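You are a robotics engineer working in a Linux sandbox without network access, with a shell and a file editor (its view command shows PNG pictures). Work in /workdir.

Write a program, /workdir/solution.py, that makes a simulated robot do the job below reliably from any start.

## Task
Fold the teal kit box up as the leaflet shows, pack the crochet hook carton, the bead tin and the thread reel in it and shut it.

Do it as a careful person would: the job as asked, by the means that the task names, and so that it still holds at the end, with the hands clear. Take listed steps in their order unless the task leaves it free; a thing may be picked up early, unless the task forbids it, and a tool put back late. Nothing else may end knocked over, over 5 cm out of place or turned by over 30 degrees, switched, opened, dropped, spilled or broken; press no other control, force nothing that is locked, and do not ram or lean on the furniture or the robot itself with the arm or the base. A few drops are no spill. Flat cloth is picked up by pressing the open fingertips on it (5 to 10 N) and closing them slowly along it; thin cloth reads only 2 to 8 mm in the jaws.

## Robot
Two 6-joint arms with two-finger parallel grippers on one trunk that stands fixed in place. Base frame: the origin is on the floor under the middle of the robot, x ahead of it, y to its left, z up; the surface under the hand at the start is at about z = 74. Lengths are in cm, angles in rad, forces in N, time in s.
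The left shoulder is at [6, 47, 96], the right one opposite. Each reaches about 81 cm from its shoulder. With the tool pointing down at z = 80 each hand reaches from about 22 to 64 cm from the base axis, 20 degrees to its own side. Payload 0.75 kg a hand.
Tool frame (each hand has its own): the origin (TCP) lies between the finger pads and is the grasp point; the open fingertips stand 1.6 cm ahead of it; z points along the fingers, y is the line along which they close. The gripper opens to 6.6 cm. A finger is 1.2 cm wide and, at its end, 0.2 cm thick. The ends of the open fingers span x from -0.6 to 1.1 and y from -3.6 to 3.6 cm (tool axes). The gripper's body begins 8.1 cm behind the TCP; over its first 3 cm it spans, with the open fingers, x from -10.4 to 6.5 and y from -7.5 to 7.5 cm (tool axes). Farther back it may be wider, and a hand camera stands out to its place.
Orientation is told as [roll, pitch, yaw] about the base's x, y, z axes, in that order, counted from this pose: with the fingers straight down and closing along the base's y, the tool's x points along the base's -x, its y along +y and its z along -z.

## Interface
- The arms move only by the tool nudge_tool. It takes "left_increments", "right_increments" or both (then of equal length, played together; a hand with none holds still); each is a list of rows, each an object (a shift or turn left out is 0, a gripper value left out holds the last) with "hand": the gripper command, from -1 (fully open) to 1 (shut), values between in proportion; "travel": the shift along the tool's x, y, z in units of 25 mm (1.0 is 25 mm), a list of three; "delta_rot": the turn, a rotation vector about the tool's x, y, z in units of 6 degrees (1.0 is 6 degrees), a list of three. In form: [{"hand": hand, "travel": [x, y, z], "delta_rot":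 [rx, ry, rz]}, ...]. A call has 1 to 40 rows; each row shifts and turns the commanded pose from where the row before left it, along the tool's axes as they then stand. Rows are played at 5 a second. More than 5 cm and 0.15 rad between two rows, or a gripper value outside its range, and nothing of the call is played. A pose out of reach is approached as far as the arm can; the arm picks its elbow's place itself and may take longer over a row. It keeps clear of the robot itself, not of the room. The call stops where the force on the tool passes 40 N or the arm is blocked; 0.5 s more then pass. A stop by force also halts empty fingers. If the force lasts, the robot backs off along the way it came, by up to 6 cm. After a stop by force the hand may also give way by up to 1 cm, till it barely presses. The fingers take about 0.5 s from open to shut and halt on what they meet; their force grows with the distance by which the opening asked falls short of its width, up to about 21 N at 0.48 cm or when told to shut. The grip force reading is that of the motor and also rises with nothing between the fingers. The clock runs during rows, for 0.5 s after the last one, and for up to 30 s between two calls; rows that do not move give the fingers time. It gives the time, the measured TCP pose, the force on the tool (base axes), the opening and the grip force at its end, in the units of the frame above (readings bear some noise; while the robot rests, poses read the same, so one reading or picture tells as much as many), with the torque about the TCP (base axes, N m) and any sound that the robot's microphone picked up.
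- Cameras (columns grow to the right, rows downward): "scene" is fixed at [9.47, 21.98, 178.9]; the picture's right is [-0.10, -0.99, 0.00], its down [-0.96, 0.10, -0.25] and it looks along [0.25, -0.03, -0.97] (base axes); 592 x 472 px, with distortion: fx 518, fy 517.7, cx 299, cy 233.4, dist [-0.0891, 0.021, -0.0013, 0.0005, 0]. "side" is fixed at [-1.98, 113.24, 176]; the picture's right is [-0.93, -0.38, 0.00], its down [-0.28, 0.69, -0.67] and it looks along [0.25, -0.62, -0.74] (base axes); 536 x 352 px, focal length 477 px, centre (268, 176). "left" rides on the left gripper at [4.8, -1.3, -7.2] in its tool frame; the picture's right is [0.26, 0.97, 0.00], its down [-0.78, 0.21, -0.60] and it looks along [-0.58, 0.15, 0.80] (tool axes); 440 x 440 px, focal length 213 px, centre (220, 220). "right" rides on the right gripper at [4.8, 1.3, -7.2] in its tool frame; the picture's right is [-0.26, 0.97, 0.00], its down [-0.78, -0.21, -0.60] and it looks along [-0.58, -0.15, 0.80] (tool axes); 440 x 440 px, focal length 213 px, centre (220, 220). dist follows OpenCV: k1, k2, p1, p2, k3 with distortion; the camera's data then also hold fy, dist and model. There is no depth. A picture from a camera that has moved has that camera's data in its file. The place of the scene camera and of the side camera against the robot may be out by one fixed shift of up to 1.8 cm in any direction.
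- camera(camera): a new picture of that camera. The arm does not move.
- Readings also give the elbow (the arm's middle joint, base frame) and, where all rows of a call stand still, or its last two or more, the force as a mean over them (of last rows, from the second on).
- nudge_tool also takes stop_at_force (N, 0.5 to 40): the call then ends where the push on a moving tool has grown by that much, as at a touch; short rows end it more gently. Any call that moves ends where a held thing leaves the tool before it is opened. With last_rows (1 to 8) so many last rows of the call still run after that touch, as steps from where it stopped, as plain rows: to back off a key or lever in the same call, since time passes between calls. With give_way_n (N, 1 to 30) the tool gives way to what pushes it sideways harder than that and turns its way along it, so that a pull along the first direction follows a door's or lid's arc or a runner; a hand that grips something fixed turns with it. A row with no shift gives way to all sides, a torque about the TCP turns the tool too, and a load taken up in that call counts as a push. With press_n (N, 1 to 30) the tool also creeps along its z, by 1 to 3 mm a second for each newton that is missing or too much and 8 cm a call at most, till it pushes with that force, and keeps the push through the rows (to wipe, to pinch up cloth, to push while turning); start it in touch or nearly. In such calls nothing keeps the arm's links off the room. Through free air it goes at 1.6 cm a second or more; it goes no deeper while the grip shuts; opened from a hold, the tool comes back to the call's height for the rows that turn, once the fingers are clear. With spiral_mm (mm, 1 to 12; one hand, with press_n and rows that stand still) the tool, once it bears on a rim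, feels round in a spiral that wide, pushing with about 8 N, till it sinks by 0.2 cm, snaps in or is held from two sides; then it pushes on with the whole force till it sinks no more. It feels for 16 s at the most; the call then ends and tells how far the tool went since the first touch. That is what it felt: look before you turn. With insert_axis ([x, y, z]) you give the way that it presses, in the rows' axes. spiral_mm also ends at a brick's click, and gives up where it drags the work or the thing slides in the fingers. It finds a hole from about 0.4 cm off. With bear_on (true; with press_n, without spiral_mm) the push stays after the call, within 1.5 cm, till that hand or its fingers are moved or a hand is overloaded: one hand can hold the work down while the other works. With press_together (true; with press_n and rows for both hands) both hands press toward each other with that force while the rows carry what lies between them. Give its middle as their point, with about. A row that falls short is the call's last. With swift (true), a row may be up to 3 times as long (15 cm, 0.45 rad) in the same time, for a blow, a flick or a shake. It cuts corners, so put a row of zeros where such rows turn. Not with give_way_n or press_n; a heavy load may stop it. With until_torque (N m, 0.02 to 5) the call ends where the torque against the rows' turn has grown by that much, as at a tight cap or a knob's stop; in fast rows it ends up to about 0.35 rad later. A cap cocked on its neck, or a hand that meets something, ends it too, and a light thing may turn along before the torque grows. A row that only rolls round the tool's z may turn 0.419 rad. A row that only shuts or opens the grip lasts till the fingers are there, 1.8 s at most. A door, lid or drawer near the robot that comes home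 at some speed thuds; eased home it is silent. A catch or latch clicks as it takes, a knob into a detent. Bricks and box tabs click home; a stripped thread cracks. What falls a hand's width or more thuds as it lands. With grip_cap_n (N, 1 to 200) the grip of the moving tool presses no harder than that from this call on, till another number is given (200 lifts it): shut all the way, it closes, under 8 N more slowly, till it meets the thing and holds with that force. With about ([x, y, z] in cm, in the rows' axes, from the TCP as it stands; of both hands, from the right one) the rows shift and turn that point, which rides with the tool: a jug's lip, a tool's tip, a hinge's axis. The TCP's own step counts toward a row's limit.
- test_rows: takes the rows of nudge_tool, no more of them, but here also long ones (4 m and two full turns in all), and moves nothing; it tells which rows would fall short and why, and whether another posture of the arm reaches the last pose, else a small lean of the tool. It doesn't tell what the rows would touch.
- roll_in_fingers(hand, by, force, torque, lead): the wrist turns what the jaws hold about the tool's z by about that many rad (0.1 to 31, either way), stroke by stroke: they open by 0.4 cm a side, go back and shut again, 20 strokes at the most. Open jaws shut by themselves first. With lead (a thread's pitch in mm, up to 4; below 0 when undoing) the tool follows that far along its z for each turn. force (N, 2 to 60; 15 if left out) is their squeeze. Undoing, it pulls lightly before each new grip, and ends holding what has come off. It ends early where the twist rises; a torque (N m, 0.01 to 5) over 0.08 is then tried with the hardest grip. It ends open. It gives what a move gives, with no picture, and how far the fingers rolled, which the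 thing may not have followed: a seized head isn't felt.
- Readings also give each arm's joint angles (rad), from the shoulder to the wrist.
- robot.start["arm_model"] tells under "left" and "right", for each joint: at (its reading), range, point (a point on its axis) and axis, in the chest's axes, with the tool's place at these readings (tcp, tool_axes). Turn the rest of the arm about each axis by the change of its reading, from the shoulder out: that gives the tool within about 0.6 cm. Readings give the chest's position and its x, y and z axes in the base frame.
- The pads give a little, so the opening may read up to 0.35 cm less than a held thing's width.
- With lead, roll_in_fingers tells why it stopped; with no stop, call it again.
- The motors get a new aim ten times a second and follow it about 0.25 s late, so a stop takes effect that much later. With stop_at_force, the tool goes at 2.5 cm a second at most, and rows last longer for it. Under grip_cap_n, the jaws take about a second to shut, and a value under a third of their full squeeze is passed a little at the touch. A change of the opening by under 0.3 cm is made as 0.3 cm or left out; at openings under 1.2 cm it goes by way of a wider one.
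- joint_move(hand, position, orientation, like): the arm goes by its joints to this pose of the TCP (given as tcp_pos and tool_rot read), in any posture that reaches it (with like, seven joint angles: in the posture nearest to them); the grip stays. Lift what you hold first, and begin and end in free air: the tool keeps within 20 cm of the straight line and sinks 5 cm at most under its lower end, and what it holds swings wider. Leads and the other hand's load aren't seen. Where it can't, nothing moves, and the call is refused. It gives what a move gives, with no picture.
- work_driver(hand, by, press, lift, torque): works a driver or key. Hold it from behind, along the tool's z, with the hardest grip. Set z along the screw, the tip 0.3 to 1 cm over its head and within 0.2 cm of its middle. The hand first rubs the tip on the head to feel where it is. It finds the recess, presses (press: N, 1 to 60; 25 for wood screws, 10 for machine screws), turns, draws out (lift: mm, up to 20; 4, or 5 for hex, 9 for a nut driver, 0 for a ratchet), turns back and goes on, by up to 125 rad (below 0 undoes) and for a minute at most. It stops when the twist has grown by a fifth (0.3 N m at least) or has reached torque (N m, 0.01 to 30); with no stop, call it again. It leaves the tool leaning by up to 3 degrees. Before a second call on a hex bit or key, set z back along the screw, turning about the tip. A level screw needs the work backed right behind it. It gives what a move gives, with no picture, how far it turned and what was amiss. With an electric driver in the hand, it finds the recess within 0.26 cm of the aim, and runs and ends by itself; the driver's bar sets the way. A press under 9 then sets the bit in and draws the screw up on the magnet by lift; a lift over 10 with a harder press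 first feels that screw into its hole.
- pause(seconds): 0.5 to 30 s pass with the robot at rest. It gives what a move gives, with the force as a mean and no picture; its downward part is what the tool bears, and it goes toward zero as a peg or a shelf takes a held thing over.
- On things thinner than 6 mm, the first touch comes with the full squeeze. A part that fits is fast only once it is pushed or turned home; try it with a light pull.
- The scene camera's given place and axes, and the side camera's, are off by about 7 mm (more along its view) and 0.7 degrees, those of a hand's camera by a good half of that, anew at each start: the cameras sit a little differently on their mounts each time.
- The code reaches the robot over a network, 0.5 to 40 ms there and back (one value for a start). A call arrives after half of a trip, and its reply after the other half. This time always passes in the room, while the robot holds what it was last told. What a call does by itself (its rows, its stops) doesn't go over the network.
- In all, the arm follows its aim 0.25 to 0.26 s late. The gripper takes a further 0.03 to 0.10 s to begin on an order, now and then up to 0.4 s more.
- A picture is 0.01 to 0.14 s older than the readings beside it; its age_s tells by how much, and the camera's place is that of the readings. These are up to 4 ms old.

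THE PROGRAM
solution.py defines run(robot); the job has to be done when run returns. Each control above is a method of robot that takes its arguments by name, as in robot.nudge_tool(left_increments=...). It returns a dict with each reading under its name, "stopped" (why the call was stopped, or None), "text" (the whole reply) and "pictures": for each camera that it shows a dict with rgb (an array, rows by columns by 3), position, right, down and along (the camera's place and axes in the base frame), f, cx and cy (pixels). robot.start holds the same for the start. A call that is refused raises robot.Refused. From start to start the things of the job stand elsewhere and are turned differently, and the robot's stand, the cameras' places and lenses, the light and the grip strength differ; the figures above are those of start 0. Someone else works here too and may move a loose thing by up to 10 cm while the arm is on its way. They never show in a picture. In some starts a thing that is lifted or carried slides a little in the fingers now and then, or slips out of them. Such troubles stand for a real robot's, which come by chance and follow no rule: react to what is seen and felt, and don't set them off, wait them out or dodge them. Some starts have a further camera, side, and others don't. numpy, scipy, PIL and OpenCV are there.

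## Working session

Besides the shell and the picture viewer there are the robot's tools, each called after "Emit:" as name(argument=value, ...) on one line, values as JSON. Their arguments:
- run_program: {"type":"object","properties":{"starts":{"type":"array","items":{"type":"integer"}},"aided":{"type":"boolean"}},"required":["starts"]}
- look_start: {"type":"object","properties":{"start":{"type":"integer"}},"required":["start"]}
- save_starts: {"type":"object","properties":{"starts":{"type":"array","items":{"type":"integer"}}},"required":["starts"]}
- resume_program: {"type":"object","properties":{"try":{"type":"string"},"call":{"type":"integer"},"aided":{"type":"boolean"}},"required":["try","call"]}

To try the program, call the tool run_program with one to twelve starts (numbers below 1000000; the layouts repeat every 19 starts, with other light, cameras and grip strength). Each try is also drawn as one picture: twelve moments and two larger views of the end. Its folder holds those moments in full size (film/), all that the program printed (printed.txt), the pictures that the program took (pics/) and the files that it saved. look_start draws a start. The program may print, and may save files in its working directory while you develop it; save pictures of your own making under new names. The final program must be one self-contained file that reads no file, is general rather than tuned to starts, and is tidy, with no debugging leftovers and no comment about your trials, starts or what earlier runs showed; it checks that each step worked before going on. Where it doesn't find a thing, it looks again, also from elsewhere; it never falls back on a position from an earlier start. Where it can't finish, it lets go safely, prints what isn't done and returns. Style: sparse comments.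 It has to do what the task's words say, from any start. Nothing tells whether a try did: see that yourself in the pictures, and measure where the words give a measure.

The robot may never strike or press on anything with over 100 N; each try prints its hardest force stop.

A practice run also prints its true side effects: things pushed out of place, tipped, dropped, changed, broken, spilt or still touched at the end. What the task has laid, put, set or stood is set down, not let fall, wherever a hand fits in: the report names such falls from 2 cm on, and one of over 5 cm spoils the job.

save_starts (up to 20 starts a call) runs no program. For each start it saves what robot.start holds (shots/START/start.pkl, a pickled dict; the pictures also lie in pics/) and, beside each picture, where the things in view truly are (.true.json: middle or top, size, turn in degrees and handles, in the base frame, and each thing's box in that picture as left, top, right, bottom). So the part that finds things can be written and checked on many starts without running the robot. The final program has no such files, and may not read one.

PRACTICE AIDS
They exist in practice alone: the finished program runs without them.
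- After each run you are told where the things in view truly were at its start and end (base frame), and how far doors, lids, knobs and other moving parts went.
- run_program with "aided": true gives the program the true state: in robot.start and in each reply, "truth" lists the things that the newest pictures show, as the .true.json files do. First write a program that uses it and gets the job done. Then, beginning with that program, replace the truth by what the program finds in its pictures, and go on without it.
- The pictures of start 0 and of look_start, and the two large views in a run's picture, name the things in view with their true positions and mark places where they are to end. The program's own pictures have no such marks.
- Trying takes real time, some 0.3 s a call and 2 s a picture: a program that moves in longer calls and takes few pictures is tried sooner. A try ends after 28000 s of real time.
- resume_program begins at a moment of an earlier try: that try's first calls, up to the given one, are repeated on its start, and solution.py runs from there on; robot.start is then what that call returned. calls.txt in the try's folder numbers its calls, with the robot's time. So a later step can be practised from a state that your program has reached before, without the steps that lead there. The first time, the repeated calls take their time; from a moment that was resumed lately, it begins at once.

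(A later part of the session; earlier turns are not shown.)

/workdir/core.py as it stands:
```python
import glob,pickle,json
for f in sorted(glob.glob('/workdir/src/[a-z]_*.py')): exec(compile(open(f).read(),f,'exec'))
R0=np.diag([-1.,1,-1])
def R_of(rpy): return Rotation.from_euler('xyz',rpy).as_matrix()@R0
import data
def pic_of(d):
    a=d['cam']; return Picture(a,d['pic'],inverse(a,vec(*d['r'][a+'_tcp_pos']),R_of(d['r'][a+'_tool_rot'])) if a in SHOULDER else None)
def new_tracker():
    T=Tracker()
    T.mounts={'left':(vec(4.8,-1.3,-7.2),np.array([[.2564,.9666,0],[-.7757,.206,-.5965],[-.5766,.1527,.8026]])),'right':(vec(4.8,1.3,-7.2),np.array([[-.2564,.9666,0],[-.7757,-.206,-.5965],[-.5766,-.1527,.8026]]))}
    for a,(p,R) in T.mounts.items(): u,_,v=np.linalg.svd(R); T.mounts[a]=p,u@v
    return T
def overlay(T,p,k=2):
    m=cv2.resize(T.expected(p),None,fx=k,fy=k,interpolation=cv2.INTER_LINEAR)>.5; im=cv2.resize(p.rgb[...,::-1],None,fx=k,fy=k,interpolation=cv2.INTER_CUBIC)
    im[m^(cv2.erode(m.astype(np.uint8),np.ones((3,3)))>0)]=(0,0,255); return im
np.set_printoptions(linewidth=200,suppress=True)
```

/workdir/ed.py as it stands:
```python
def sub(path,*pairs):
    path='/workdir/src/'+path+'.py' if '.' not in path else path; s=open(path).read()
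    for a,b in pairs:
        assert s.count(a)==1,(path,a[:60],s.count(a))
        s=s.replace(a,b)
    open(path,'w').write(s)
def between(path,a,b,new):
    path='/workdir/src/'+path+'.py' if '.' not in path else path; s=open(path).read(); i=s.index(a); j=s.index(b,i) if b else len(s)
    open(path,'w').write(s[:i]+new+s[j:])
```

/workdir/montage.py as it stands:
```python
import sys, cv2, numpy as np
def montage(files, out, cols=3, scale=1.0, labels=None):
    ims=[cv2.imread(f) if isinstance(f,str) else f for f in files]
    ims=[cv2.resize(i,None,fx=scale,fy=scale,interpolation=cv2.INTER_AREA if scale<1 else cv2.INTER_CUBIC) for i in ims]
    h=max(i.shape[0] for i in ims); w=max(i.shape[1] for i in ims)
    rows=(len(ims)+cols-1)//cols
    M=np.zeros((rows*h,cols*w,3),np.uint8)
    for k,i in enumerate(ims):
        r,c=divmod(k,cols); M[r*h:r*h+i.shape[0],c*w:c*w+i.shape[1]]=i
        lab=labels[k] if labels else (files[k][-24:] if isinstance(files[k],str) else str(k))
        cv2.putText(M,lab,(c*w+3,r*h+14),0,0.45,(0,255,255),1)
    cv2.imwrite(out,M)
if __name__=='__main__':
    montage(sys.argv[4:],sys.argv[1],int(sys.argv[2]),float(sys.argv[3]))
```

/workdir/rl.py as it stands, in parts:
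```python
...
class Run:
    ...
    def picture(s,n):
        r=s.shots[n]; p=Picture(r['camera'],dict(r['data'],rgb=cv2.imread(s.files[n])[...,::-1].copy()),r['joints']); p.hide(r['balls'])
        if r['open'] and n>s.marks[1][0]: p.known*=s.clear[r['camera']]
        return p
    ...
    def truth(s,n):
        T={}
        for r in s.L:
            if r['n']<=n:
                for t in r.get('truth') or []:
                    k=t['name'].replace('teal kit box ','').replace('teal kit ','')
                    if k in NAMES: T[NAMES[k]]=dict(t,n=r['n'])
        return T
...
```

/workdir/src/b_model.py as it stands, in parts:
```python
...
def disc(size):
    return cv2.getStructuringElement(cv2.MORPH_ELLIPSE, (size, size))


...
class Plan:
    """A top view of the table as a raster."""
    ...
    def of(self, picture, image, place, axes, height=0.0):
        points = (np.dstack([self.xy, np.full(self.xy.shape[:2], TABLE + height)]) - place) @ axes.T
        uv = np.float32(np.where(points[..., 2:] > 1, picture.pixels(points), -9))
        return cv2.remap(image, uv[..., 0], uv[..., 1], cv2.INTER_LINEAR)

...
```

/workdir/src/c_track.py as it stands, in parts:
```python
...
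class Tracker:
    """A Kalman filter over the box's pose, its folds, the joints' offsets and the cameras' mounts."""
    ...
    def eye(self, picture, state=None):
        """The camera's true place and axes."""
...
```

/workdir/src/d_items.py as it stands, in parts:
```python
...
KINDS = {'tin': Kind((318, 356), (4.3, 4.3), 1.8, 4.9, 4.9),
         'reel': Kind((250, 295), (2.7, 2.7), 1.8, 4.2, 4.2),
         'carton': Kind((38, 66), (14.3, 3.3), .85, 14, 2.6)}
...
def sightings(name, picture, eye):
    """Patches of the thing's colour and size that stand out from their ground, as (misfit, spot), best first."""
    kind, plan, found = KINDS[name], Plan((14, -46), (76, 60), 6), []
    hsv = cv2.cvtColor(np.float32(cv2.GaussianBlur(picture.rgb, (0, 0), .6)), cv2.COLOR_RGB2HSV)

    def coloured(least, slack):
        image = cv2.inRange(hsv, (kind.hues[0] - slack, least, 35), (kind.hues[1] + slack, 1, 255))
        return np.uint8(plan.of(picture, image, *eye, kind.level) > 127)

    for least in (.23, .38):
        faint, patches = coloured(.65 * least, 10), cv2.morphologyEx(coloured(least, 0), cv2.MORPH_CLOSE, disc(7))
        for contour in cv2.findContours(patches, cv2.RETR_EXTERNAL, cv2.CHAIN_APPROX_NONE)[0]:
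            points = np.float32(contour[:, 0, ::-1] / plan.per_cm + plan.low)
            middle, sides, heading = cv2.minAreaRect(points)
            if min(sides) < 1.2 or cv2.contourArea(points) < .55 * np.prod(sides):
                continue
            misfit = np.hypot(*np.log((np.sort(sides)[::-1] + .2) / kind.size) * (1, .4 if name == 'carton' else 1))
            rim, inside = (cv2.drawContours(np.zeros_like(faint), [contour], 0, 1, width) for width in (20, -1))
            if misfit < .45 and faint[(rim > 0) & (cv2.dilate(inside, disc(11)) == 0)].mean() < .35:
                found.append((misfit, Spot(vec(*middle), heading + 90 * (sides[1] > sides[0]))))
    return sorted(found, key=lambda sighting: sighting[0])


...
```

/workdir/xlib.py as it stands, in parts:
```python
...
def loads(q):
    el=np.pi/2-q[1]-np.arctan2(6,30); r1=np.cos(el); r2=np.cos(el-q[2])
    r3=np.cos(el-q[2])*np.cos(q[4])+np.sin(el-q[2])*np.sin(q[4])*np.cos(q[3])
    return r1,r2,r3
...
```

View /workdir/v/m.png

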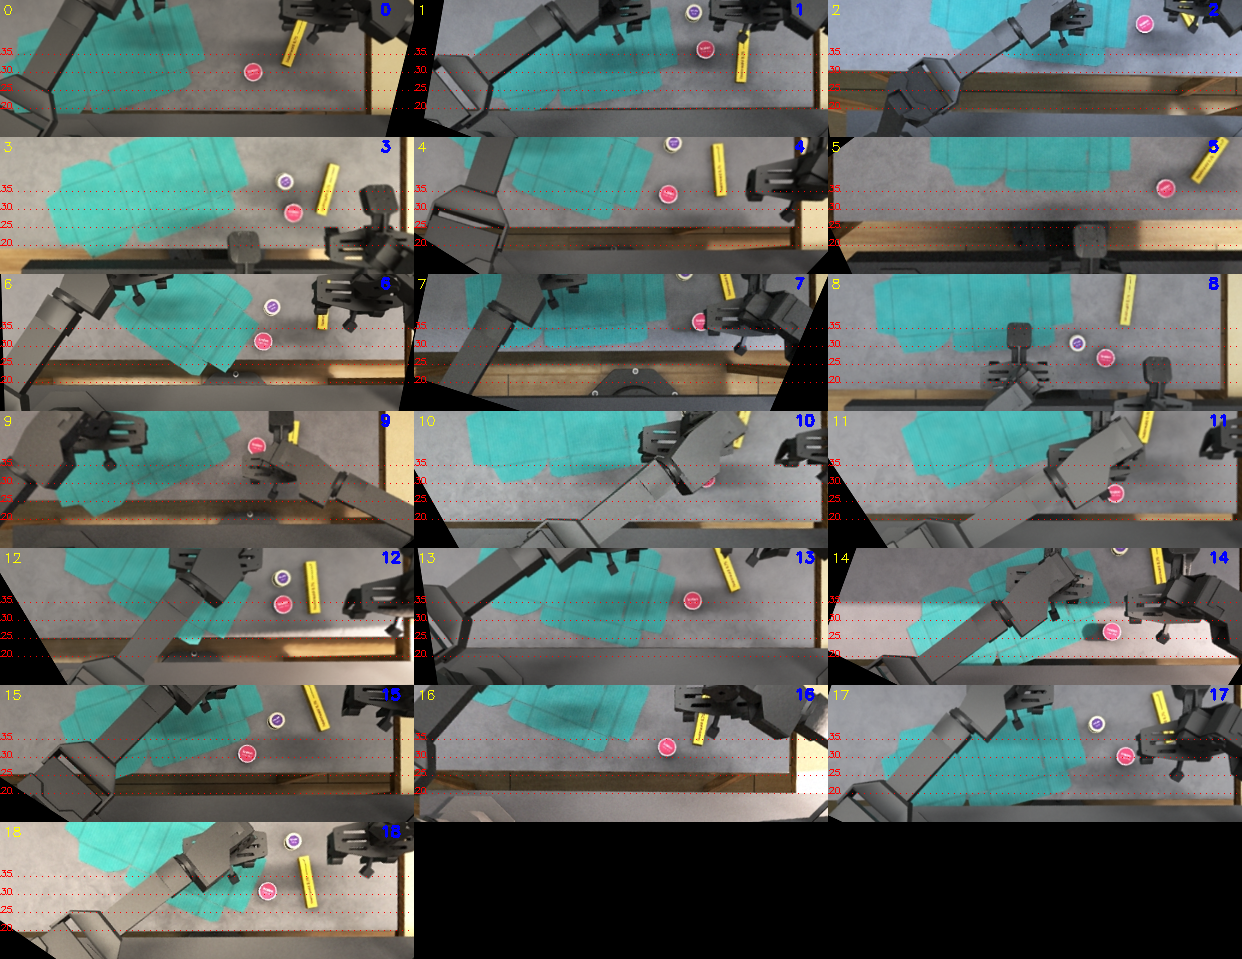

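```bash
cd /workdir && for s in 32 34 23 24; do echo "--- $s"; awk '/== 1 /,/== 2 /' runs/056_start$s/trace.txt | grep -B9 -A2 SETBACK | cut -c1-175; done; echo --- 36; grep -B12 -A14 SETBACK runs/056_start36/trace.txt | cut -c1-110
```

```text
--- 32
 37   THINGS s tin [32.9 -7.2] h90 [ 0.9 -0.1] reel [52.9 -3.7] h90 [ 1.  -0.2] carton [ 42.5 -16.7] h20 [ 1.  -0.3]
 37 carry right carton Spot(xy=array([ 51., -19.]), heading=90)
 38   . travel  R12 (13.66 -33.56 12.75) g6.59/0 F[-6, -6, 2]  box [36.1, 18.3, 74.1] -15.0 t0
 39   THINGS r carton [ 42.7 -16.1] h21 [1.2 0.3]
 40   . travel  R7 (14.56 -31.69 3.40) g4.60/0 F[0, -1, 4]  box [36.1, 18.3, 74.1] -15.0 t0
 41   . carry  R3 (14.48 -31.80 0.59) g4.60/0 F[3, 2, 3]  box [36.1, 18.3, 74.1] -15.0 t0
 42   . carry  R1 (14.33 -31.94 0.31) g0.00/14 F[-6, -5, 3]  box [36.1, 18.3, 74.1] -15.0 t0
 43   . carry  R1 (14.33 -31.93 0.30) g3.59/0 F[-5, -4, 3]  box [36.1, 18.3, 74.1] -15.0 t0
 44   . carry  R5 (14.41 -31.65 7.52) g3.59/0 F[-1, 0, -7]  box [36.1, 18.3, 74.1] -15.0 t0
 44 SETBACK carry the carton did not stay in the grip
 45   .   L3 (-13.55 23.95 23.01) g6.59/0 F[0, 1, -9]  box [36.1, 18.3, 74.1] -15.0 t0
 46   .   R3 (14.52 -31.55 8.51) g5.11/0 F[-1, -1, -7]  box [36.1, 18.3, 74.1] -15.0 t0
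--- 34
 38 carry right carton Spot(xy=array([ 51., -19.]), heading=90)
 39   . travel  R12 (-12.99 -33.70 12.38) g6.61/0 F[-10, -8, 0]  box [43.2, 16.1, 74.1] 18.0 t0
 39   MISS right [-0.24 -0.24 -0.58] 0.9
 40   THINGS r carton [ 42.8 -18.6] h21 [0.2 0.4]
 41   . travel  R6 (-11.04 -33.07 3.77) g4.58/0 F[1, 1, 4]  box [43.2, 16.1, 74.1] 18.0 t0
 42   . carry  R3 (-11.18 -33.10 0.64) g4.58/0 F[2, 2, 3]  box [43.2, 16.1, 74.1] 18.0 t0
 43   . carry  R1 (-11.31 -33.09 0.37) g0.00/3 F[0, 0, 4]  box [43.2, 16.1, 74.1] 18.0 t0
 44   . carry  R1 (-11.33 -33.07 0.36) g3.60/0 F[-3, 0, 2]  box [43.2, 16.1, 74.1] 18.0 t0
 45   . carry  R5 (-11.06 -33.08 7.74) g3.60/0 F[-1, 0, -7]  box [43.2, 16.1, 74.1] 18.0 t0
 45 SETBACK carry the carton did not stay in the grip
 46   .   L3 (-4.27 31.57 22.70) g6.61/0 F[0, 0, -7]  box [43.2, 16.1, 74.1] 18.0 t0
 47   .   R3 (-10.78 -33.16 8.67) g5.11/0 F[-2, -1, -7]  box [43.2, 16.1, 74.1] 18.0 t0
--- 23
 47   . carry  R5 (21.67 -37.44 7.33) g3.60/0 F[-2, -1, -6]  box [43.5, 23.8, 74.1] -20.0 t0
 47 carry right tin Spot(xy=array([ 33., -26.]), heading=0)
 48   . travel  R11 (-1.75 -28.03 12.85) g6.60/0 F[-5, -10, -3]  box [43.5, 23.8, 74.1] -20.0 t0
 49   THINGS r tin [33.2 -1.1] h90 [ 0.2 -0.4]
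 50   . travel  R5 (-1.22 -26.46 3.04) g6.60/0 F[-5, -5, 4]  box [43.5, 23.8, 74.1] -20.0 t0
 51   . carry  R3 (-1.05 -26.31 0.85) g6.60/0 F[3, 4, 5]  box [43.5, 23.8, 74.1] -20.0 t0
 52   . carry  R1 (-1.10 -26.72 0.38) g0.00/0 F[-6, -10, 2]  box [43.5, 23.8, 74.1] -20.0 t0
 53   . carry  R1 (-1.07 -26.71 0.37) g5.87/0 F[-5, -9, 3]  box [43.5, 23.8, 74.1] -20.0 t0
 54   . carry  R5 (-0.92 -26.53 7.63) g5.87/0 F[-1, -2, -6]  box [43.5, 23.8, 74.1] -20.0 t0
 54 SETBACK carry the tin did not stay in the grip
 55   .   L4 (-20.92 13.96 22.67) g6.60/0 F[6, -1, -1]  box [43.5, 23.8, 74.1] -20.0 t0
 56   .   R3 (-0.78 -26.61 8.67) g6.56/0 F[-2, 0, -6]  box [43.5, 23.8, 74.1] -20.0 t0
--- 24
 37   THINGS s tin [ 33.1 -22.4] h34 [-0.5 -0.3] reel [ 55.4 -17.9] h90 [-0.5 -0.5] carton [ 40.8 -34.4] h144 [-0.5 -0.5]
 37 carry right tin Spot(xy=array([ 33., -25.]), heading=0)
 38   . travel  R9 (-13.11 -29.59 13.02) g6.60/0 F[-7, -8, 1]  box [46.8, 6.6, 74.1] -1.0 t0
 39   THINGS r tin [ 33.2 -22.2] h90 [-0.4 -0.1]
 40   . travel  R5 (-12.33 -28.86 3.39) g6.60/0 F[1, 3, 6]  box [46.8, 6.6, 74.1] -1.0 t0
 41   . carry  R3 (-12.28 -28.82 0.70) g6.60/0 F[2, 2, 6]  box [46.8, 6.6, 74.1] -1.0 t0
 42   . carry  R1 (-12.45 -28.97 0.46) g0.00/17 F[-5, -4, 3]  box [46.8, 6.6, 74.1] -1.0 t0
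 43   . carry  R1 (-12.37 -28.99 0.44) g5.91/0 F[-1, -2, 3]  box [46.8, 6.6, 74.1] -1.0 t0
 44   . carry  R5 (-12.23 -28.76 7.57) g5.91/0 F[-2, -1, -8]  box [46.8, 6.6, 74.1] -1.0 t0
 44 SETBACK carry the tin did not stay in the grip
 45   .   L3 (-18.91 37.58 22.07) g6.60/0 F[10, -2, 3]  box [46.8, 6.6, 74.1] -1.0 t0
 46   .   R3 (-12.11 -28.83 8.59) g6.60/0 F[0, -2, -8]  box [46.8, 6.6, 74.1] -1.0 t0
--- 36
622   . carry  R5 (-3.76 -2.04 7.59) g5.87/0 F[-2, -2, -7] fw=90 t=95 iw=84 bw=16 ns=90 nw=92 nfe=90 nbe=91 fs
623   . travel  R12 (-0.96 -1.28 20.41) g6.58/0 F[-5, -5, -1] fw=90 t=95 iw=84 bw=16 fl=79 ns=90 nfe=90 nbe=91
625   SEE sr q0.02 0.00 1 (39.5 -2.4 0) d(0.26 0.00 0.4) l 5~1[7] 
626   THINGS r tin [35.9 -4.5] h63 [0.3 0.1] reel UNSEEN carton UNSEEN
626 carry right reel Spot(xy=array([43.36238073, -4.52924512]), heading=0.3634499342017323)
627   . travel  R11 (17.35 -22.00 12.54) g6.58/0 F[0, 0, 4] fw=90 t=95 iw=84 l=7 fl=79 ns=90 nw=92 nfe=90 fs=9
628   THINGS r reel [ 58.1 -24.1] h90 [0.3 0.2]
629   . travel  R13 (18.37 -22.08 3.45) g6.18/0 F[4, 3, 5] fw=90 t=95 iw=84 l=7 fl=79 ns=90 nw=92 nfe=90 fs=90
630   . carry  R3 (18.41 -21.73 0.60) g6.18/0 F[-10, -6, 5] fw=90 t=95 iw=84 l=7 fl=79 ns=90 nw=92 nfe=90 fs=9
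631   . carry  R1 (18.60 -21.56 0.64) g0.00/19 F[-8, -4, 2] fw=90 t=95 iw=84 l=7 fl=79 ns=90 nw=92 nfe=90 fs=9
632   . carry  R1 (18.62 -21.57 0.65) g5.18/0 F[0, 0, 1] fw=90 t=95 iw=84 l=7 fl=79 ns=90 nw=92 nfe=90 fs=90 f
633   . carry  R5 (18.36 -21.69 7.61) g5.18/0 F[-3, -2, -7] fw=90 t=95 iw=84 l=7 fl=79 ns=90 nw=92 nfe=90 fs=9
633 SETBACK carry the reel did not stay in the grip
634   .   L3 (-11.05 47.10 22.40) g6.59/0 F[3, -2, -2] fw=90 t=95 iw=84 l=7 fl=79 ns=90 nw=92 nfe=90 fs=90 ffe
635   .   R3 (18.36 -21.62 8.59) g6.59/0 F[-2, -1, -8] fw=90 t=95 iw=84 l=7 fl=79 ns=90 nw=92 nfe=90 fs=90 ffe
636   . travel  R13 (-0.88 -1.33 19.77) g6.59/0 F[-12, -17, -6] fw=90 t=95 iw=84 bw=16 fl=79 ns=90 nfe=90 nbe=
638   SEE sr q0.02 0.00 1 (39.6 -2.3 0) d(0.27 0.06 0.4)  
639   THINGS r tin [35.9 -4.4] h153 [0.3 0.2] reel UNSEEN carton UNSEEN
639 carry right reel Spot(xy=array([43.36791969, -4.46994882]), heading=0.37390272873102426)
640   . travel  R11 (17.51 -21.90 12.80) g6.59/0 F[2, 2, 5] fw=90 t=95 iw=84 l=7 fl=79 ns=90 nw=92 nfe=90 fs=9
641   THINGS r reel [ 66.6 -24.2] h63 [0.6 0.1]
642   . travel  R25 (22.81 -20.62 12.38) g6.59/0 F[5, 2, 6] fw=90 t=95 iw=84 l=7 fl=79 nw=92 nfe=90 fs=90 fw=9
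643   THINGS r reel [ 66.4 -24.2] h45 [0.4 0.1]
644   . travel  R23 (26.77 -22.39 3.52) g6.19/0 F[3, 2, 4] fw=90 t=95 iw=84 l=7 fl=79 nw=92 nfe=90 fs=90 fw=92
645   . carry  R3 (26.74 -22.17 0.56) g6.19/0 F[-17, -7, 4] fw=90 t=95 iw=84 l=7 fl=79 nw=92 nfe=90 fs=90 fw=9
646   . carry  R1 (26.93 -22.04 0.62) g4.10/13 F[-18, -8, 4] fw=90 t=95 iw=84 l=7 fl=79 nw=92 nfe=90 fs=90 fw=
647   . carry  R26 (3.86 -2.25 3.02) g4.10/13 F[1, 1, 4] fw=90 t=95 iw=84 bw=16 ns=90 nfe=90 nbe=91 fs=90 fw=9
```

```bash
cd /workdir && echo --- 28; awk '/== 1 /,/== 2 /' runs/056_start28/trace.txt | grep -v "\. travel" | cut -c1-175 | head -60; echo --- 21; grep -B6 -A3 SETBACK runs/056_start21/trace.txt | cut -c1-170; echo --- 32;  awk '/== 2 /,/== 3 /' runs/056_start32/trace.txt | head -24 | cut -c1-230
```

```text
--- 28
 36 == 1 make room
 36 find_things
 37   THINGS s tin [38.5 -2.2] h90 [-0.5 -0.4] reel [53.2 -0.4] h90 [-0.6 -0.3] carton [ 38.6 -11.8] h173 [-0.5 -0.4]
 37 carry right carton Spot(xy=array([ 51., -19.]), heading=90)
 39   THINGS r carton [ 38.6 -11.5] h173 [-0.5 -0.1]
 41   . carry  R3 (-18.13 -30.24 0.27) g4.59/0 F[-3, -2, 4]  box [43.1, 23.8, 74.1] 25.0 t0
 42   . carry  R1 (-18.18 -30.23 0.11) g2.51/11 F[1, 2, 4]  box [43.1, 23.8, 74.1] 25.0 t0
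 43   . carry  R18 (-10.05 -42.03 2.23) g2.51/11 F[-9, -5, 4]  box [43.1, 23.8, 74.1] 25.0 t0
 44   . carry  R4 (-9.59 -42.04 0.30) g2.51/11 F[1, 2, 4]  box [43.1, 23.8, 74.1] 25.0 t0
 45   . carry  R1 (-9.68 -42.07 -0.01) g3.60/0 F[4, 3, 3]  box [43.1, 23.8, 74.1] 25.0 t0
 46   . carry  R5 (-9.81 -42.15 7.42) g3.60/0 F[0, -1, -8]  box [43.1, 23.8, 74.1] 25.0 t0
 46 carry right tin Spot(xy=array([ 36., -26.]), heading=0)
 48   THINGS r tin [38.4 -1.9] h180 [-0.6 -0. ]
 50   . carry  R3 (-14.65 -21.38 0.34) g6.60/0 F[-9, -12, 4]  box [43.1, 23.8, 74.1] 25.0 t0
 51   . carry  R1 (-14.58 -21.36 0.29) g4.80/11 F[-8, -11, 4]  box [43.1, 23.8, 74.1] 25.0 t0
 52   . carry  R20 (-26.44 -42.05 2.89) g4.80/10 F[0, 2, 4]  box [43.1, 23.8, 74.1] 25.0 t0
 53   . carry  R4 (-26.60 -42.45 0.28) g4.80/10 F[3, 3, 7]  box [43.1, 23.8, 74.1] 25.0 t0
 54   . carry  R1 (-26.59 -42.47 0.29) g5.89/0 F[-1, -2, 1]  box [43.1, 23.8, 74.1] 25.0 t0
 55   . carry  R5 (-26.62 -42.53 7.33) g5.89/0 F[-1, -2, -7]  box [43.1, 23.8, 74.1] 25.0 t0
 55 carry right reel Spot(xy=array([ 58., -24.]), heading=0)
 57   THINGS r reel UNSEEN
 59   THINGS r reel UNSEEN
 61   THINGS r reel UNSEEN
 61 find_things
 62   MISS right [-0.31  0.47 -0.4 ] 1.2
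 63   THINGS s reel [53.4 -0.5] h135 [-0.5 -0.4]
 65   THINGS r reel UNSEEN
 67   THINGS r reel UNSEEN
 69   THINGS r reel UNSEEN
 69 find_things
 71   THINGS s reel [53.3 -0.4] h180 [-0.6 -0.3]
 71 SETBACK carry the reel cannot be seen from close by
 72   .   L3 (-4.26 25.70 22.48) g6.60/0 F[9, -1, 2]  box [43.1, 23.8, 74.1] 25.0 t0
 73   .   R3 (-41.40 -55.93 22.08) g6.60/0 F[7, 1, -2]  box [43.1, 23.8, 74.1] 25.0 t0
 73 find_things
 74   THINGS s tin [ 36.3 -26.3] h45 [-0.5 -0.4] reel [53.4 -0.5] h135 [-0.5 -0.4] carton [ 51.4 -19.2] h90 [-0.6 -0.4]
 74 carry right reel Spot(xy=array([ 58., -27.]), heading=0)
 76   THINGS r reel UNSEEN
 78   THINGS r reel UNSEEN
 80   THINGS r reel UNSEEN
 80 find_things
 82   THINGS s reel [53.4 -0.5] h135 [-0.5 -0.4]
 84   THINGS r reel UNSEEN
 86   THINGS r reel UNSEEN
 88   THINGS r reel UNSEEN
 88 find_things
 89   MISS right [-0.61  0.01 -0.34] 1.7
 90   THINGS s reel [53.4 -0.5] h135 [-0.5 -0.4]
 90 SETBACK carry the reel cannot be seen from close by
 91   .   L3 (-4.33 25.80 22.30) g6.60/0 F[8, -1, 3]  box [43.1, 23.8, 74.1] 25.0 t0
 92   .   R3 (-41.47 -55.87 22.04) g6.60/0 F[9, 1, 1]  box [43.1, 23.8, 74.1] 25.0 t0
 92 find_things
 93   THINGS s tin [ 36.3 -26.3] h45 [-0.5 -0.4] reel [53.2 -0.4] h90 [-0.6 -0.3] carton [ 51.4 -19.2] h90 [-0.6 -0.4]
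 93 carry right reel Spot(xy=array([ 58., -27.]), heading=0)
 95   THINGS r reel [53.2 -0.3] h180 [-0.7 -0.2]
 97   . carry  R3 (0.28 -25.73 1.06) g6.20/0 F[-16, -14, 5]  box [43.1, 23.8, 74.1] 25.0 t0
 98   . carry  R1 (0.54 -25.65 1.14) g4.09/10 F[-4, -3, 3]  box [43.1, 23.8, 74.1] 25.0 t0
 99   . carry  R19 (-6.68 -51.99 3.23) g4.09/10 F[2, 2, 4]  box [43.1, 23.8, 74.1] 25.0 t0
100   . carry  R4 (-6.70 -52.37 1.29) g4.09/10 F[-10, -4, 5]  box [43.1, 23.8, 74.1] 25.0 t0
101   . carry  R1 (-6.56 -52.37 1.35) g5.18/0 F[-7, -4, 5]  box [43.1, 23.8, 74.1] 25.0 t0
--- 21
 19   SEE l q0.00 0.00 1 (44.9 7.0 -5) d(0.00 0.00 -0.0)  
 19   SEE l q0.01 0.00 1 (44.9 7.0 -5) d(0.00 0.00 -0.0)  
 19   SEE l q0.00 0.00 1 (44.9 7.0 -5) d(0.00 0.00 -0.0)  
 20   . travel  R15 (-10.94 -15.26 10.14) g6.60/0 F[-3, -5, 3]  box [46.5, 6.9, 74.1] -5.0 t0
 22   . travel  R21 (-5.23 -16.35 13.06) g6.60/0 F[7, 4, -5]  box [46.5, 6.9, 74.1] -5.0 t0
 24   . travel  R17 (-6.67 -5.39 10.96) g6.60/0 F[-4, -4, 3]  box [46.5, 6.9, 74.1] -5.0 t0
 25 SETBACK travel a place is beyond the right arm
 26   .   L4 (-20.86 35.92 22.06) g6.60/0 F[0, -1, 3]  box [46.5, 6.9, 74.1] -5.0 t0
 27   .   R3 (-6.45 -5.44 10.95) g6.60/0 F[6, 6, -5]  box [46.5, 6.9, 74.1] -5.0 t0
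 28   . travel  R19 (-11.76 -52.94 22.18) g6.60/0 F[11, 3, 2]  box [46.5, 6.9, 74.1] -5.0 t0
--- 32
 75 == 2 fold the sides
 76   . travel  R24 (10.10 -33.57 16.21) g6.59/0 F[11, 3, -4]  box [36.1, 18.3, 74.1] -15.0 t0
 79   SEE slr q0.00 0.00 0 (37.1 18.3 -15) d(0.03 -0.03 0.1)  
 79 lever_up far side
 80   . travel  L22 (11.00 1.76 0.83) g6.59/0 F[-14, 7, 4]  box [36.1, 18.3, 74.1] -15.0 t0
 80   MISS left [-0.16  0.28 -0.58] 1.3
 81   . lever_up  L8 (11.32 1.89 0.24) g6.51/0 F[15, -17, 27]  box [36.0, 18.5, 74.1] -15.0 t0
 82   . lever_up  L1 (11.32 1.91 0.24) g6.51/0 F[8, -13, 29]  box [36.0, 18.5, 74.1] -15.0 t0
 83   . lever_up  L1 (11.20 2.20 0.23) g6.55/0 F[12, -13, 17]  box [36.0, 18.9, 74.1] -15.0 t0
 84   . lever_up  L2 (10.73 2.49 0.24) g5.77/9 F[10, -12, 15] fs=1 box [36.0, 19.2, 74.1] -15.0 t0
 84 SETBACK lever_up a place is beyond the left arm
 85   .   L13 (10.86 2.38 8.77) g6.59/0 F[-3, 3, -6] fs=1 box [35.8, 19.4, 74.1] -15.0 t0
 86   .   R3 (9.74 -33.58 16.54) g6.59/0 F[-1, 0, -8] fs=1 box [35.8, 19.4, 74.1] -15.0 t0
 89   SEE slr q0.01 0.00 1 (36.8 19.3 -15) d(0.08 -0.12 0.0)  
 89 lever_up far side
 90   . travel  L8 (11.42 1.94 1.37) g6.59/0 F[-2, 2, 4] fs=1 box [35.8, 19.4, 74.1] -15.0 t0
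 91   . lever_up  L8 (11.27 2.08 0.02) g6.51/0 F[5, -5, 26] fs=1 box [35.8, 19.4, 74.1] -15.0 t0
 92   . lever_up  L1 (11.25 2.08 -0.01) g6.51/0 F[8, -7, 19] fs=1 box [35.8, 19.4, 74.1] -15.0 t0
 93   . lever_up  L1 (11.24 2.08 -0.01) g6.55/0 F[14, -11, 12] fs=1 box [35.8, 19.4, 74.1] -15.0 t0
 94   . lever_up  L2 (10.92 2.15 0.02) g6.01/8 F[18, -10, 11] fs=1 box [35.8, 19.4, 74.1] -15.0 t0
 95   . lever_up  L12 (9.31 2.13 1.85) g4.88/0 F[5, 0, 11] fs=10 box [35.0, 19.5, 74.1] -13.0 t0
 96   . lever_up  L14 (11.32 1.95 7.52) g6.40/0 F[-3, 3, -7] fs=10 box [35.6, 19.4, 74.1] -13.0 t0
 99   SEE slr q0.01 0.00 1 (36.6 19.3 -13) d(0.03 -0.14 -0.3) fs 10~2[10] 
 99 lever_up far side
```

```bash
cd /workdir && ls runs/056_start28/pics | sed -n 20,50p | tr '\n' ' '; python3 - <<'E'
import pickle,glob,cv2,numpy as np
from montage import montage
L=pickle.load(open('runs/056_start28/log.pkl','rb'))
cams=[e for e in L if 'camera' in e]
fs=sorted(glob.glob('runs/056_start28/pics/*.png'))
print(len(cams),len(fs),fs[:6])
E
cat rl.py | head -30
```

```text
018_left.png 022_left.json 022_left.png 025_left.json 025_left.png 029_right.json 029_right.png 033_right.json 033_right.png 037_right.json 037_right.png 040_right.json 040_right.png 043_right.json 043_right.png 045_right.json 045_right.png 048_right.json 048_right.png 050_scene.json 050_scene.png 052_right.json 052_right.png 063_right.json 063_right.png 075_right.json 075_right.png 077_right.json 077_right.png 079_right.json 079_right.png 206 210 ['runs/056_start28/pics/000_left.png', 'runs/056_start28/pics/000_right.png', 'runs/056_start28/pics/000_scene.png', 'runs/056_start28/pics/000_side.png', 'runs/056_start28/pics/004_scene.png', 'runs/056_start28/pics/006_left.png']
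"""python3 rl.py RUN COLS [t] n.. : replays the looks that ended at calls n -> v/m.png (t: overlay the truth instead)"""
from core import *
NAMES={'left side':'near side','right side':'far side','left front ear':'near front ear','right front ear':'far front ear','left back ear':'near back ear','right back ear':'far back ear','front wall':'front','wall top':'top','inner wall':'inner','back wall':'back','lid':'lid','lid flap':'flap','left lid wing':'near wing','right lid wing':'far wing','crochet hook carton':'carton','bead tin':'tin','thread reel':'reel','box':'box'}
class Run:
    def __init__(s,run):
        s.dir='/workdir/runs/'+run; s.L=pickle.load(open(s.dir+'/log.pkl','rb')); s.marks=pickle.load(open(s.dir+'/marks.pkl','rb'))
        s.looks,s.misses=pickle.load(open(s.dir+'/looks.pkl','rb'))
        m=pickle.loads(s.marks[max(s.marks)][1]); s.mounts,s.clear,s.bias=m[2],m[8],m[11]; s.shots={r['n']:r for r in s.L if 'camera' in r}
        s.files=dict(zip(s.shots,[f for f in sorted(glob.glob(s.dir+'/pics/*.png')) if '/000_' not in f][-len(s.shots):]))
    def picture(s,n):
        r=s.shots[n]; p=Picture(r['camera'],dict(r['data'],rgb=cv2.imread(s.files[n])[...,::-1].copy()),r['joints']); p.hide(r['balls'])
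        if r['open'] and n>s.marks[1][0]: p.known*=s.clear[r['camera']]
        return p
    def tracker(s,look):
        T=Tracker(); T.mounts=s.mounts; T.state,T.P=[a.copy() for a in look['before']]; return T
    def truth(s,n):
        T={}
        for r in s.L:
            if r['n']<=n:
                for t in r.get('truth') or []:
                    k=t['name'].replace('teal kit box ','').replace('teal kit ','')
                    if k in NAMES: T[NAMES[k]]=dict(t,n=r['n'])
        return T
if __name__=='__main__':
    import sys
    from montage import montage
    R=Run(sys.argv[1]); ims=[]; lab=[]
    for n in [int(a) for a in sys.argv[3:] if a!='t']:
        look=[l for l in R.looks if l['n']==n][0]; T=R.tracker(look); P=[R.picture(k) for k in look['pictures']]; loose=[k for k in FOLDS if T.spread(k)>1.8]
        ok=T.observe(*P); t=R.truth(n); print(n,ok,(T.state[:3]-R.bias-[*t['box']['centre'][:2],t['box']['yaw']]).round(2),*['%s %.0f[%.0f]'%(k,T[k],t[k]['now']) for k in loose if k in t])
```

```bash
cd /workdir && cat core.py | head; python3 - <<'E'
from rl import *
from montage import montage
R=Run('056_start28'); ims=[]
for n in (57,59,61,65,76,95):
    p=R.picture(n); ims.append(p.rgb[...,::-1].copy())
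    T=Tracker(); T.mounts=R.mounts; T.state=pickle.loads(R.marks[2][1])[0]
    print(n,[(round(m,2),s.xy.round(1)) for m,s in sightings('reel',p,T.eye(p))])
montage(ims,'v/m.png',3)
E
```

```text
import glob,pickle,json
for f in sorted(glob.glob('/workdir/src/[a-z]_*.py')): exec(compile(open(f).read(),f,'exec'))
R0=np.diag([-1.,1,-1])
def R_of(rpy): return Rotation.from_euler('xyz',rpy).as_matrix()@R0
import data
def pic_of(d):
    a=d['cam']; return Picture(a,d['pic'],inverse(a,vec(*d['r'][a+'_tcp_pos']),R_of(d['r'][a+'_tool_rot'])) if a in SHOULDER else None)
def new_tracker():
    T=Tracker()
    T.mounts={'left':(vec(4.8,-1.3,-7.2),np.array([[.2564,.9666,0],[-.7757,.206,-.5965],[-.5766,.1527,.8026]])),'right':(vec(4.8,1.3,-7.2),np.array([[-.2564,.9666,0],[-.7757,-.206,-.5965],[-.5766,-.1527,.8026]]))}
57 []
59 []
61 []
65 []
76 []
95 [(np.float64(0.08), array([53.2, -0.3]))]
```

View /workdir/v/m.png

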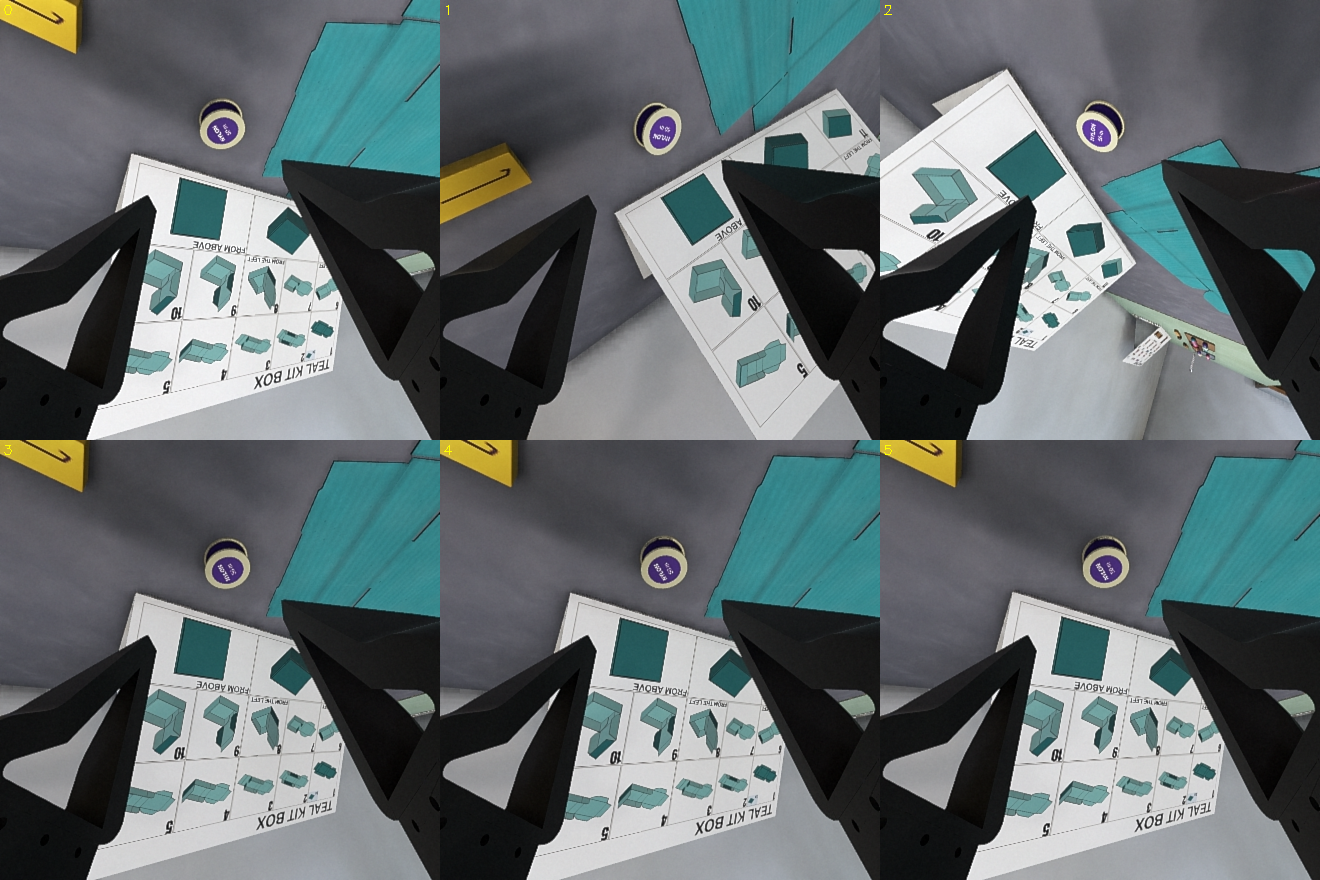

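```bash
cd /workdir && python3 - <<'E'
from rl import *
from montage import montage
R=Run('056_start28'); ims=[]
for n in (57,59,61,95):
    p=R.picture(n)
    T=Tracker(); T.mounts=R.mounts; T.state=pickle.loads(R.marks[2][1])[0]; eye=T.eye(p)
    kind=KINDS['reel']; plan=Plan((48,-6),(59,5),6)
    hsv = cv2.cvtColor(np.float32(cv2.GaussianBlur(p.rgb, (0, 0), .6)), cv2.COLOR_RGB2HSV)
    def col(least,slack): return np.uint8(plan.of(p,cv2.inRange(hsv,(kind.hues[0]-slack,least,35),(kind.hues[1]+slack,1,255)),*eye,kind.level)>127)
    row=[plan.of(p,p.rgb,*eye,1.8)[...,::-1]]+[cv2.cvtColor(255*m,cv2.COLOR_GRAY2BGR) for l in (.23,.38) for m in (col(l,0),cv2.morphologyEx(col(l,0),cv2.MORPH_CLOSE,disc(7)),col(.65*l,10))]
    ims+=[cv2.resize(np.ascontiguousarray(i),None,fx=2.5,fy=2.5,interpolation=0) for i in row]
montage(ims,'v/m.png',7)
E
```

```text
(no output)
```

View /workdir/v/m.png

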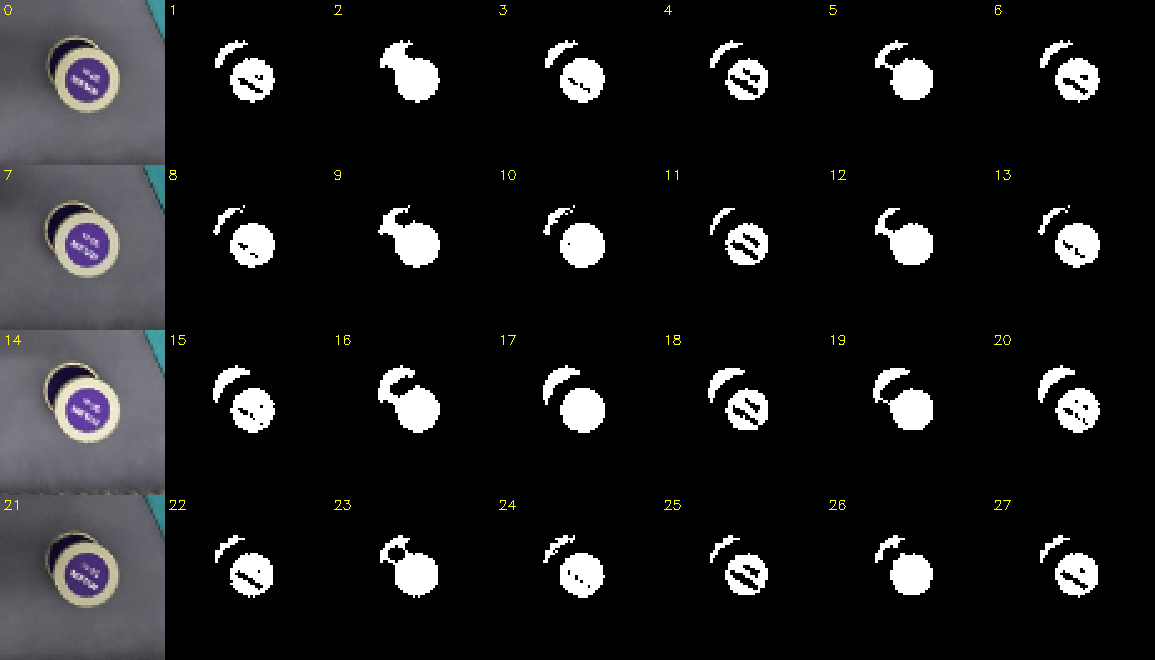

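```bash
cd /workdir && PYTHONPATH=. python3 - <<'E'
from ed import sub
sub('src/d_items.py',
("""    for least in (.23, .38):
        faint, patches = coloured(.65 * least, 10), cv2.morphologyEx(coloured(least, 0), cv2.MORPH_CLOSE, disc(7))
""","""    for least, bridged in ((.23, 7), (.38, 7), (.23, 1), (.3, 3)):
        faint, patches = coloured(.65 * least, 10), cv2.morphologyEx(coloured(least, 0), cv2.MORPH_CLOSE, disc(bridged))
"""))
E
cat > ti.py <<'E'
"""python3 ti.py RUNGLOB: regression of the things' detector"""
from rl import *
import sys,re,collections
from multiprocessing import Pool
def one(d):
    R=Run(d.split('/')[-1]); out=[]
    if 2 not in R.marks: return out
    st=pickle.loads(R.marks[2][1])[0]; T=Tracker(); T.mounts=R.mounts; T.state=st
    for l in open(d+'/trace.txt'):
        m=re.match(r' *(\d+) +THINGS (\w)(.*)',l)
        if not m: continue
        n=int(m[1]); p=R.picture(n); t=R.truth(n)
        for name in KINDS:
            if name not in m[3] or name not in t: continue
            lim=.35 if m[2]=='s' else .2
            S=[(mi,s) for mi,s in sightings(name,p,T.eye(p)) if mi<lim]
            e=[np.linalg.norm(s.xy-R.bias[:2]-t[name]['centre'][:2]) for _,s in S]
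            out.append((d.split('/')[-1],n,m[2],name,name+' UNSEEN' not in l,bool(S),e[0] if S else None,max(e) if S else None,t[name]['n']>=n,S[0][0] if S else None))
    return out
if __name__=='__main__':
    O=sum(Pool(8).map(one,sorted(sum([glob.glob('/workdir/runs/'+a) for a in sys.argv[1:]],[]))),[])
    for cam in 'sr':
        for name in KINDS:
            o=[x for x in O if x[2]==cam and x[3]==name]; e=[x[6] for x in o if x[5]]
            print(cam,name,len(o),'old',sum(x[4] for x in o),'new',sum(x[5] for x in o),'err %.2f %.2f'%(np.mean(e),np.max(e)),'misfit %.2f %.2f'%(np.mean([x[9] for x in o if x[5]]),np.max([x[9] for x in o if x[5]])))
    for x in O:
        if x[5] and x[7]>.75 or (x[4] and not x[5]): print(x[:6],'%.2f %.2f'%(x[6] or 0,x[7] or 0),x[8])
E
python3 ti.py '053_*' '056_*' | head -40; nproc
```

```text
s tin 51 old 51 new 51 err 0.25 0.94 misfit 0.03 0.07
s reel 55 old 55 new 55 err 0.24 0.96 misfit 0.05 0.15
s carton 51 old 51 new 51 err 0.36 1.07 misfit 0.06 0.11
r tin 110 old 93 new 93 err 0.29 0.91 misfit 0.03 0.06
r reel 122 old 75 new 87 err 0.27 1.01 misfit 0.06 0.13
r carton 117 old 65 new 65 err 0.47 1.04 misfit 0.05 0.07
('053_start0', 36, 's', 'carton', True, True) 0.86 0.91 True
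('053_start0', 38, 'r', 'carton', True, True) 0.99 1.00 True
('053_start0', 220, 's', 'tin', True, True) 0.94 1.01 True
('053_start0', 220, 's', 'reel', True, True) 0.96 1.01 True
('053_start0', 220, 's', 'carton', True, True) 1.07 1.11 True
('053_start0', 222, 'r', 'carton', True, True) 0.95 1.02 True
('053_start0', 565, 'r', 'tin', True, True) 0.91 1.01 True
('053_start0', 578, 'r', 'reel', True, True) 1.01 1.01 True
('053_start0', 589, 'r', 'reel', True, True) 0.82 0.82 True
('053_start0', 591, 'r', 'carton', True, True) 1.04 1.06 True
('053_start0', 602, 'r', 'reel', True, True) 0.78 0.81 True
('053_start0', 602, 'r', 'carton', True, True) 0.94 0.94 True
('053_start10', 35, 's', 'carton', True, True) 0.05 63.60 True
('053_start10', 260, 's', 'carton', True, True) 0.09 63.73 True
('053_start5', 37, 's', 'carton', True, True) 0.71 0.80 True
2
```

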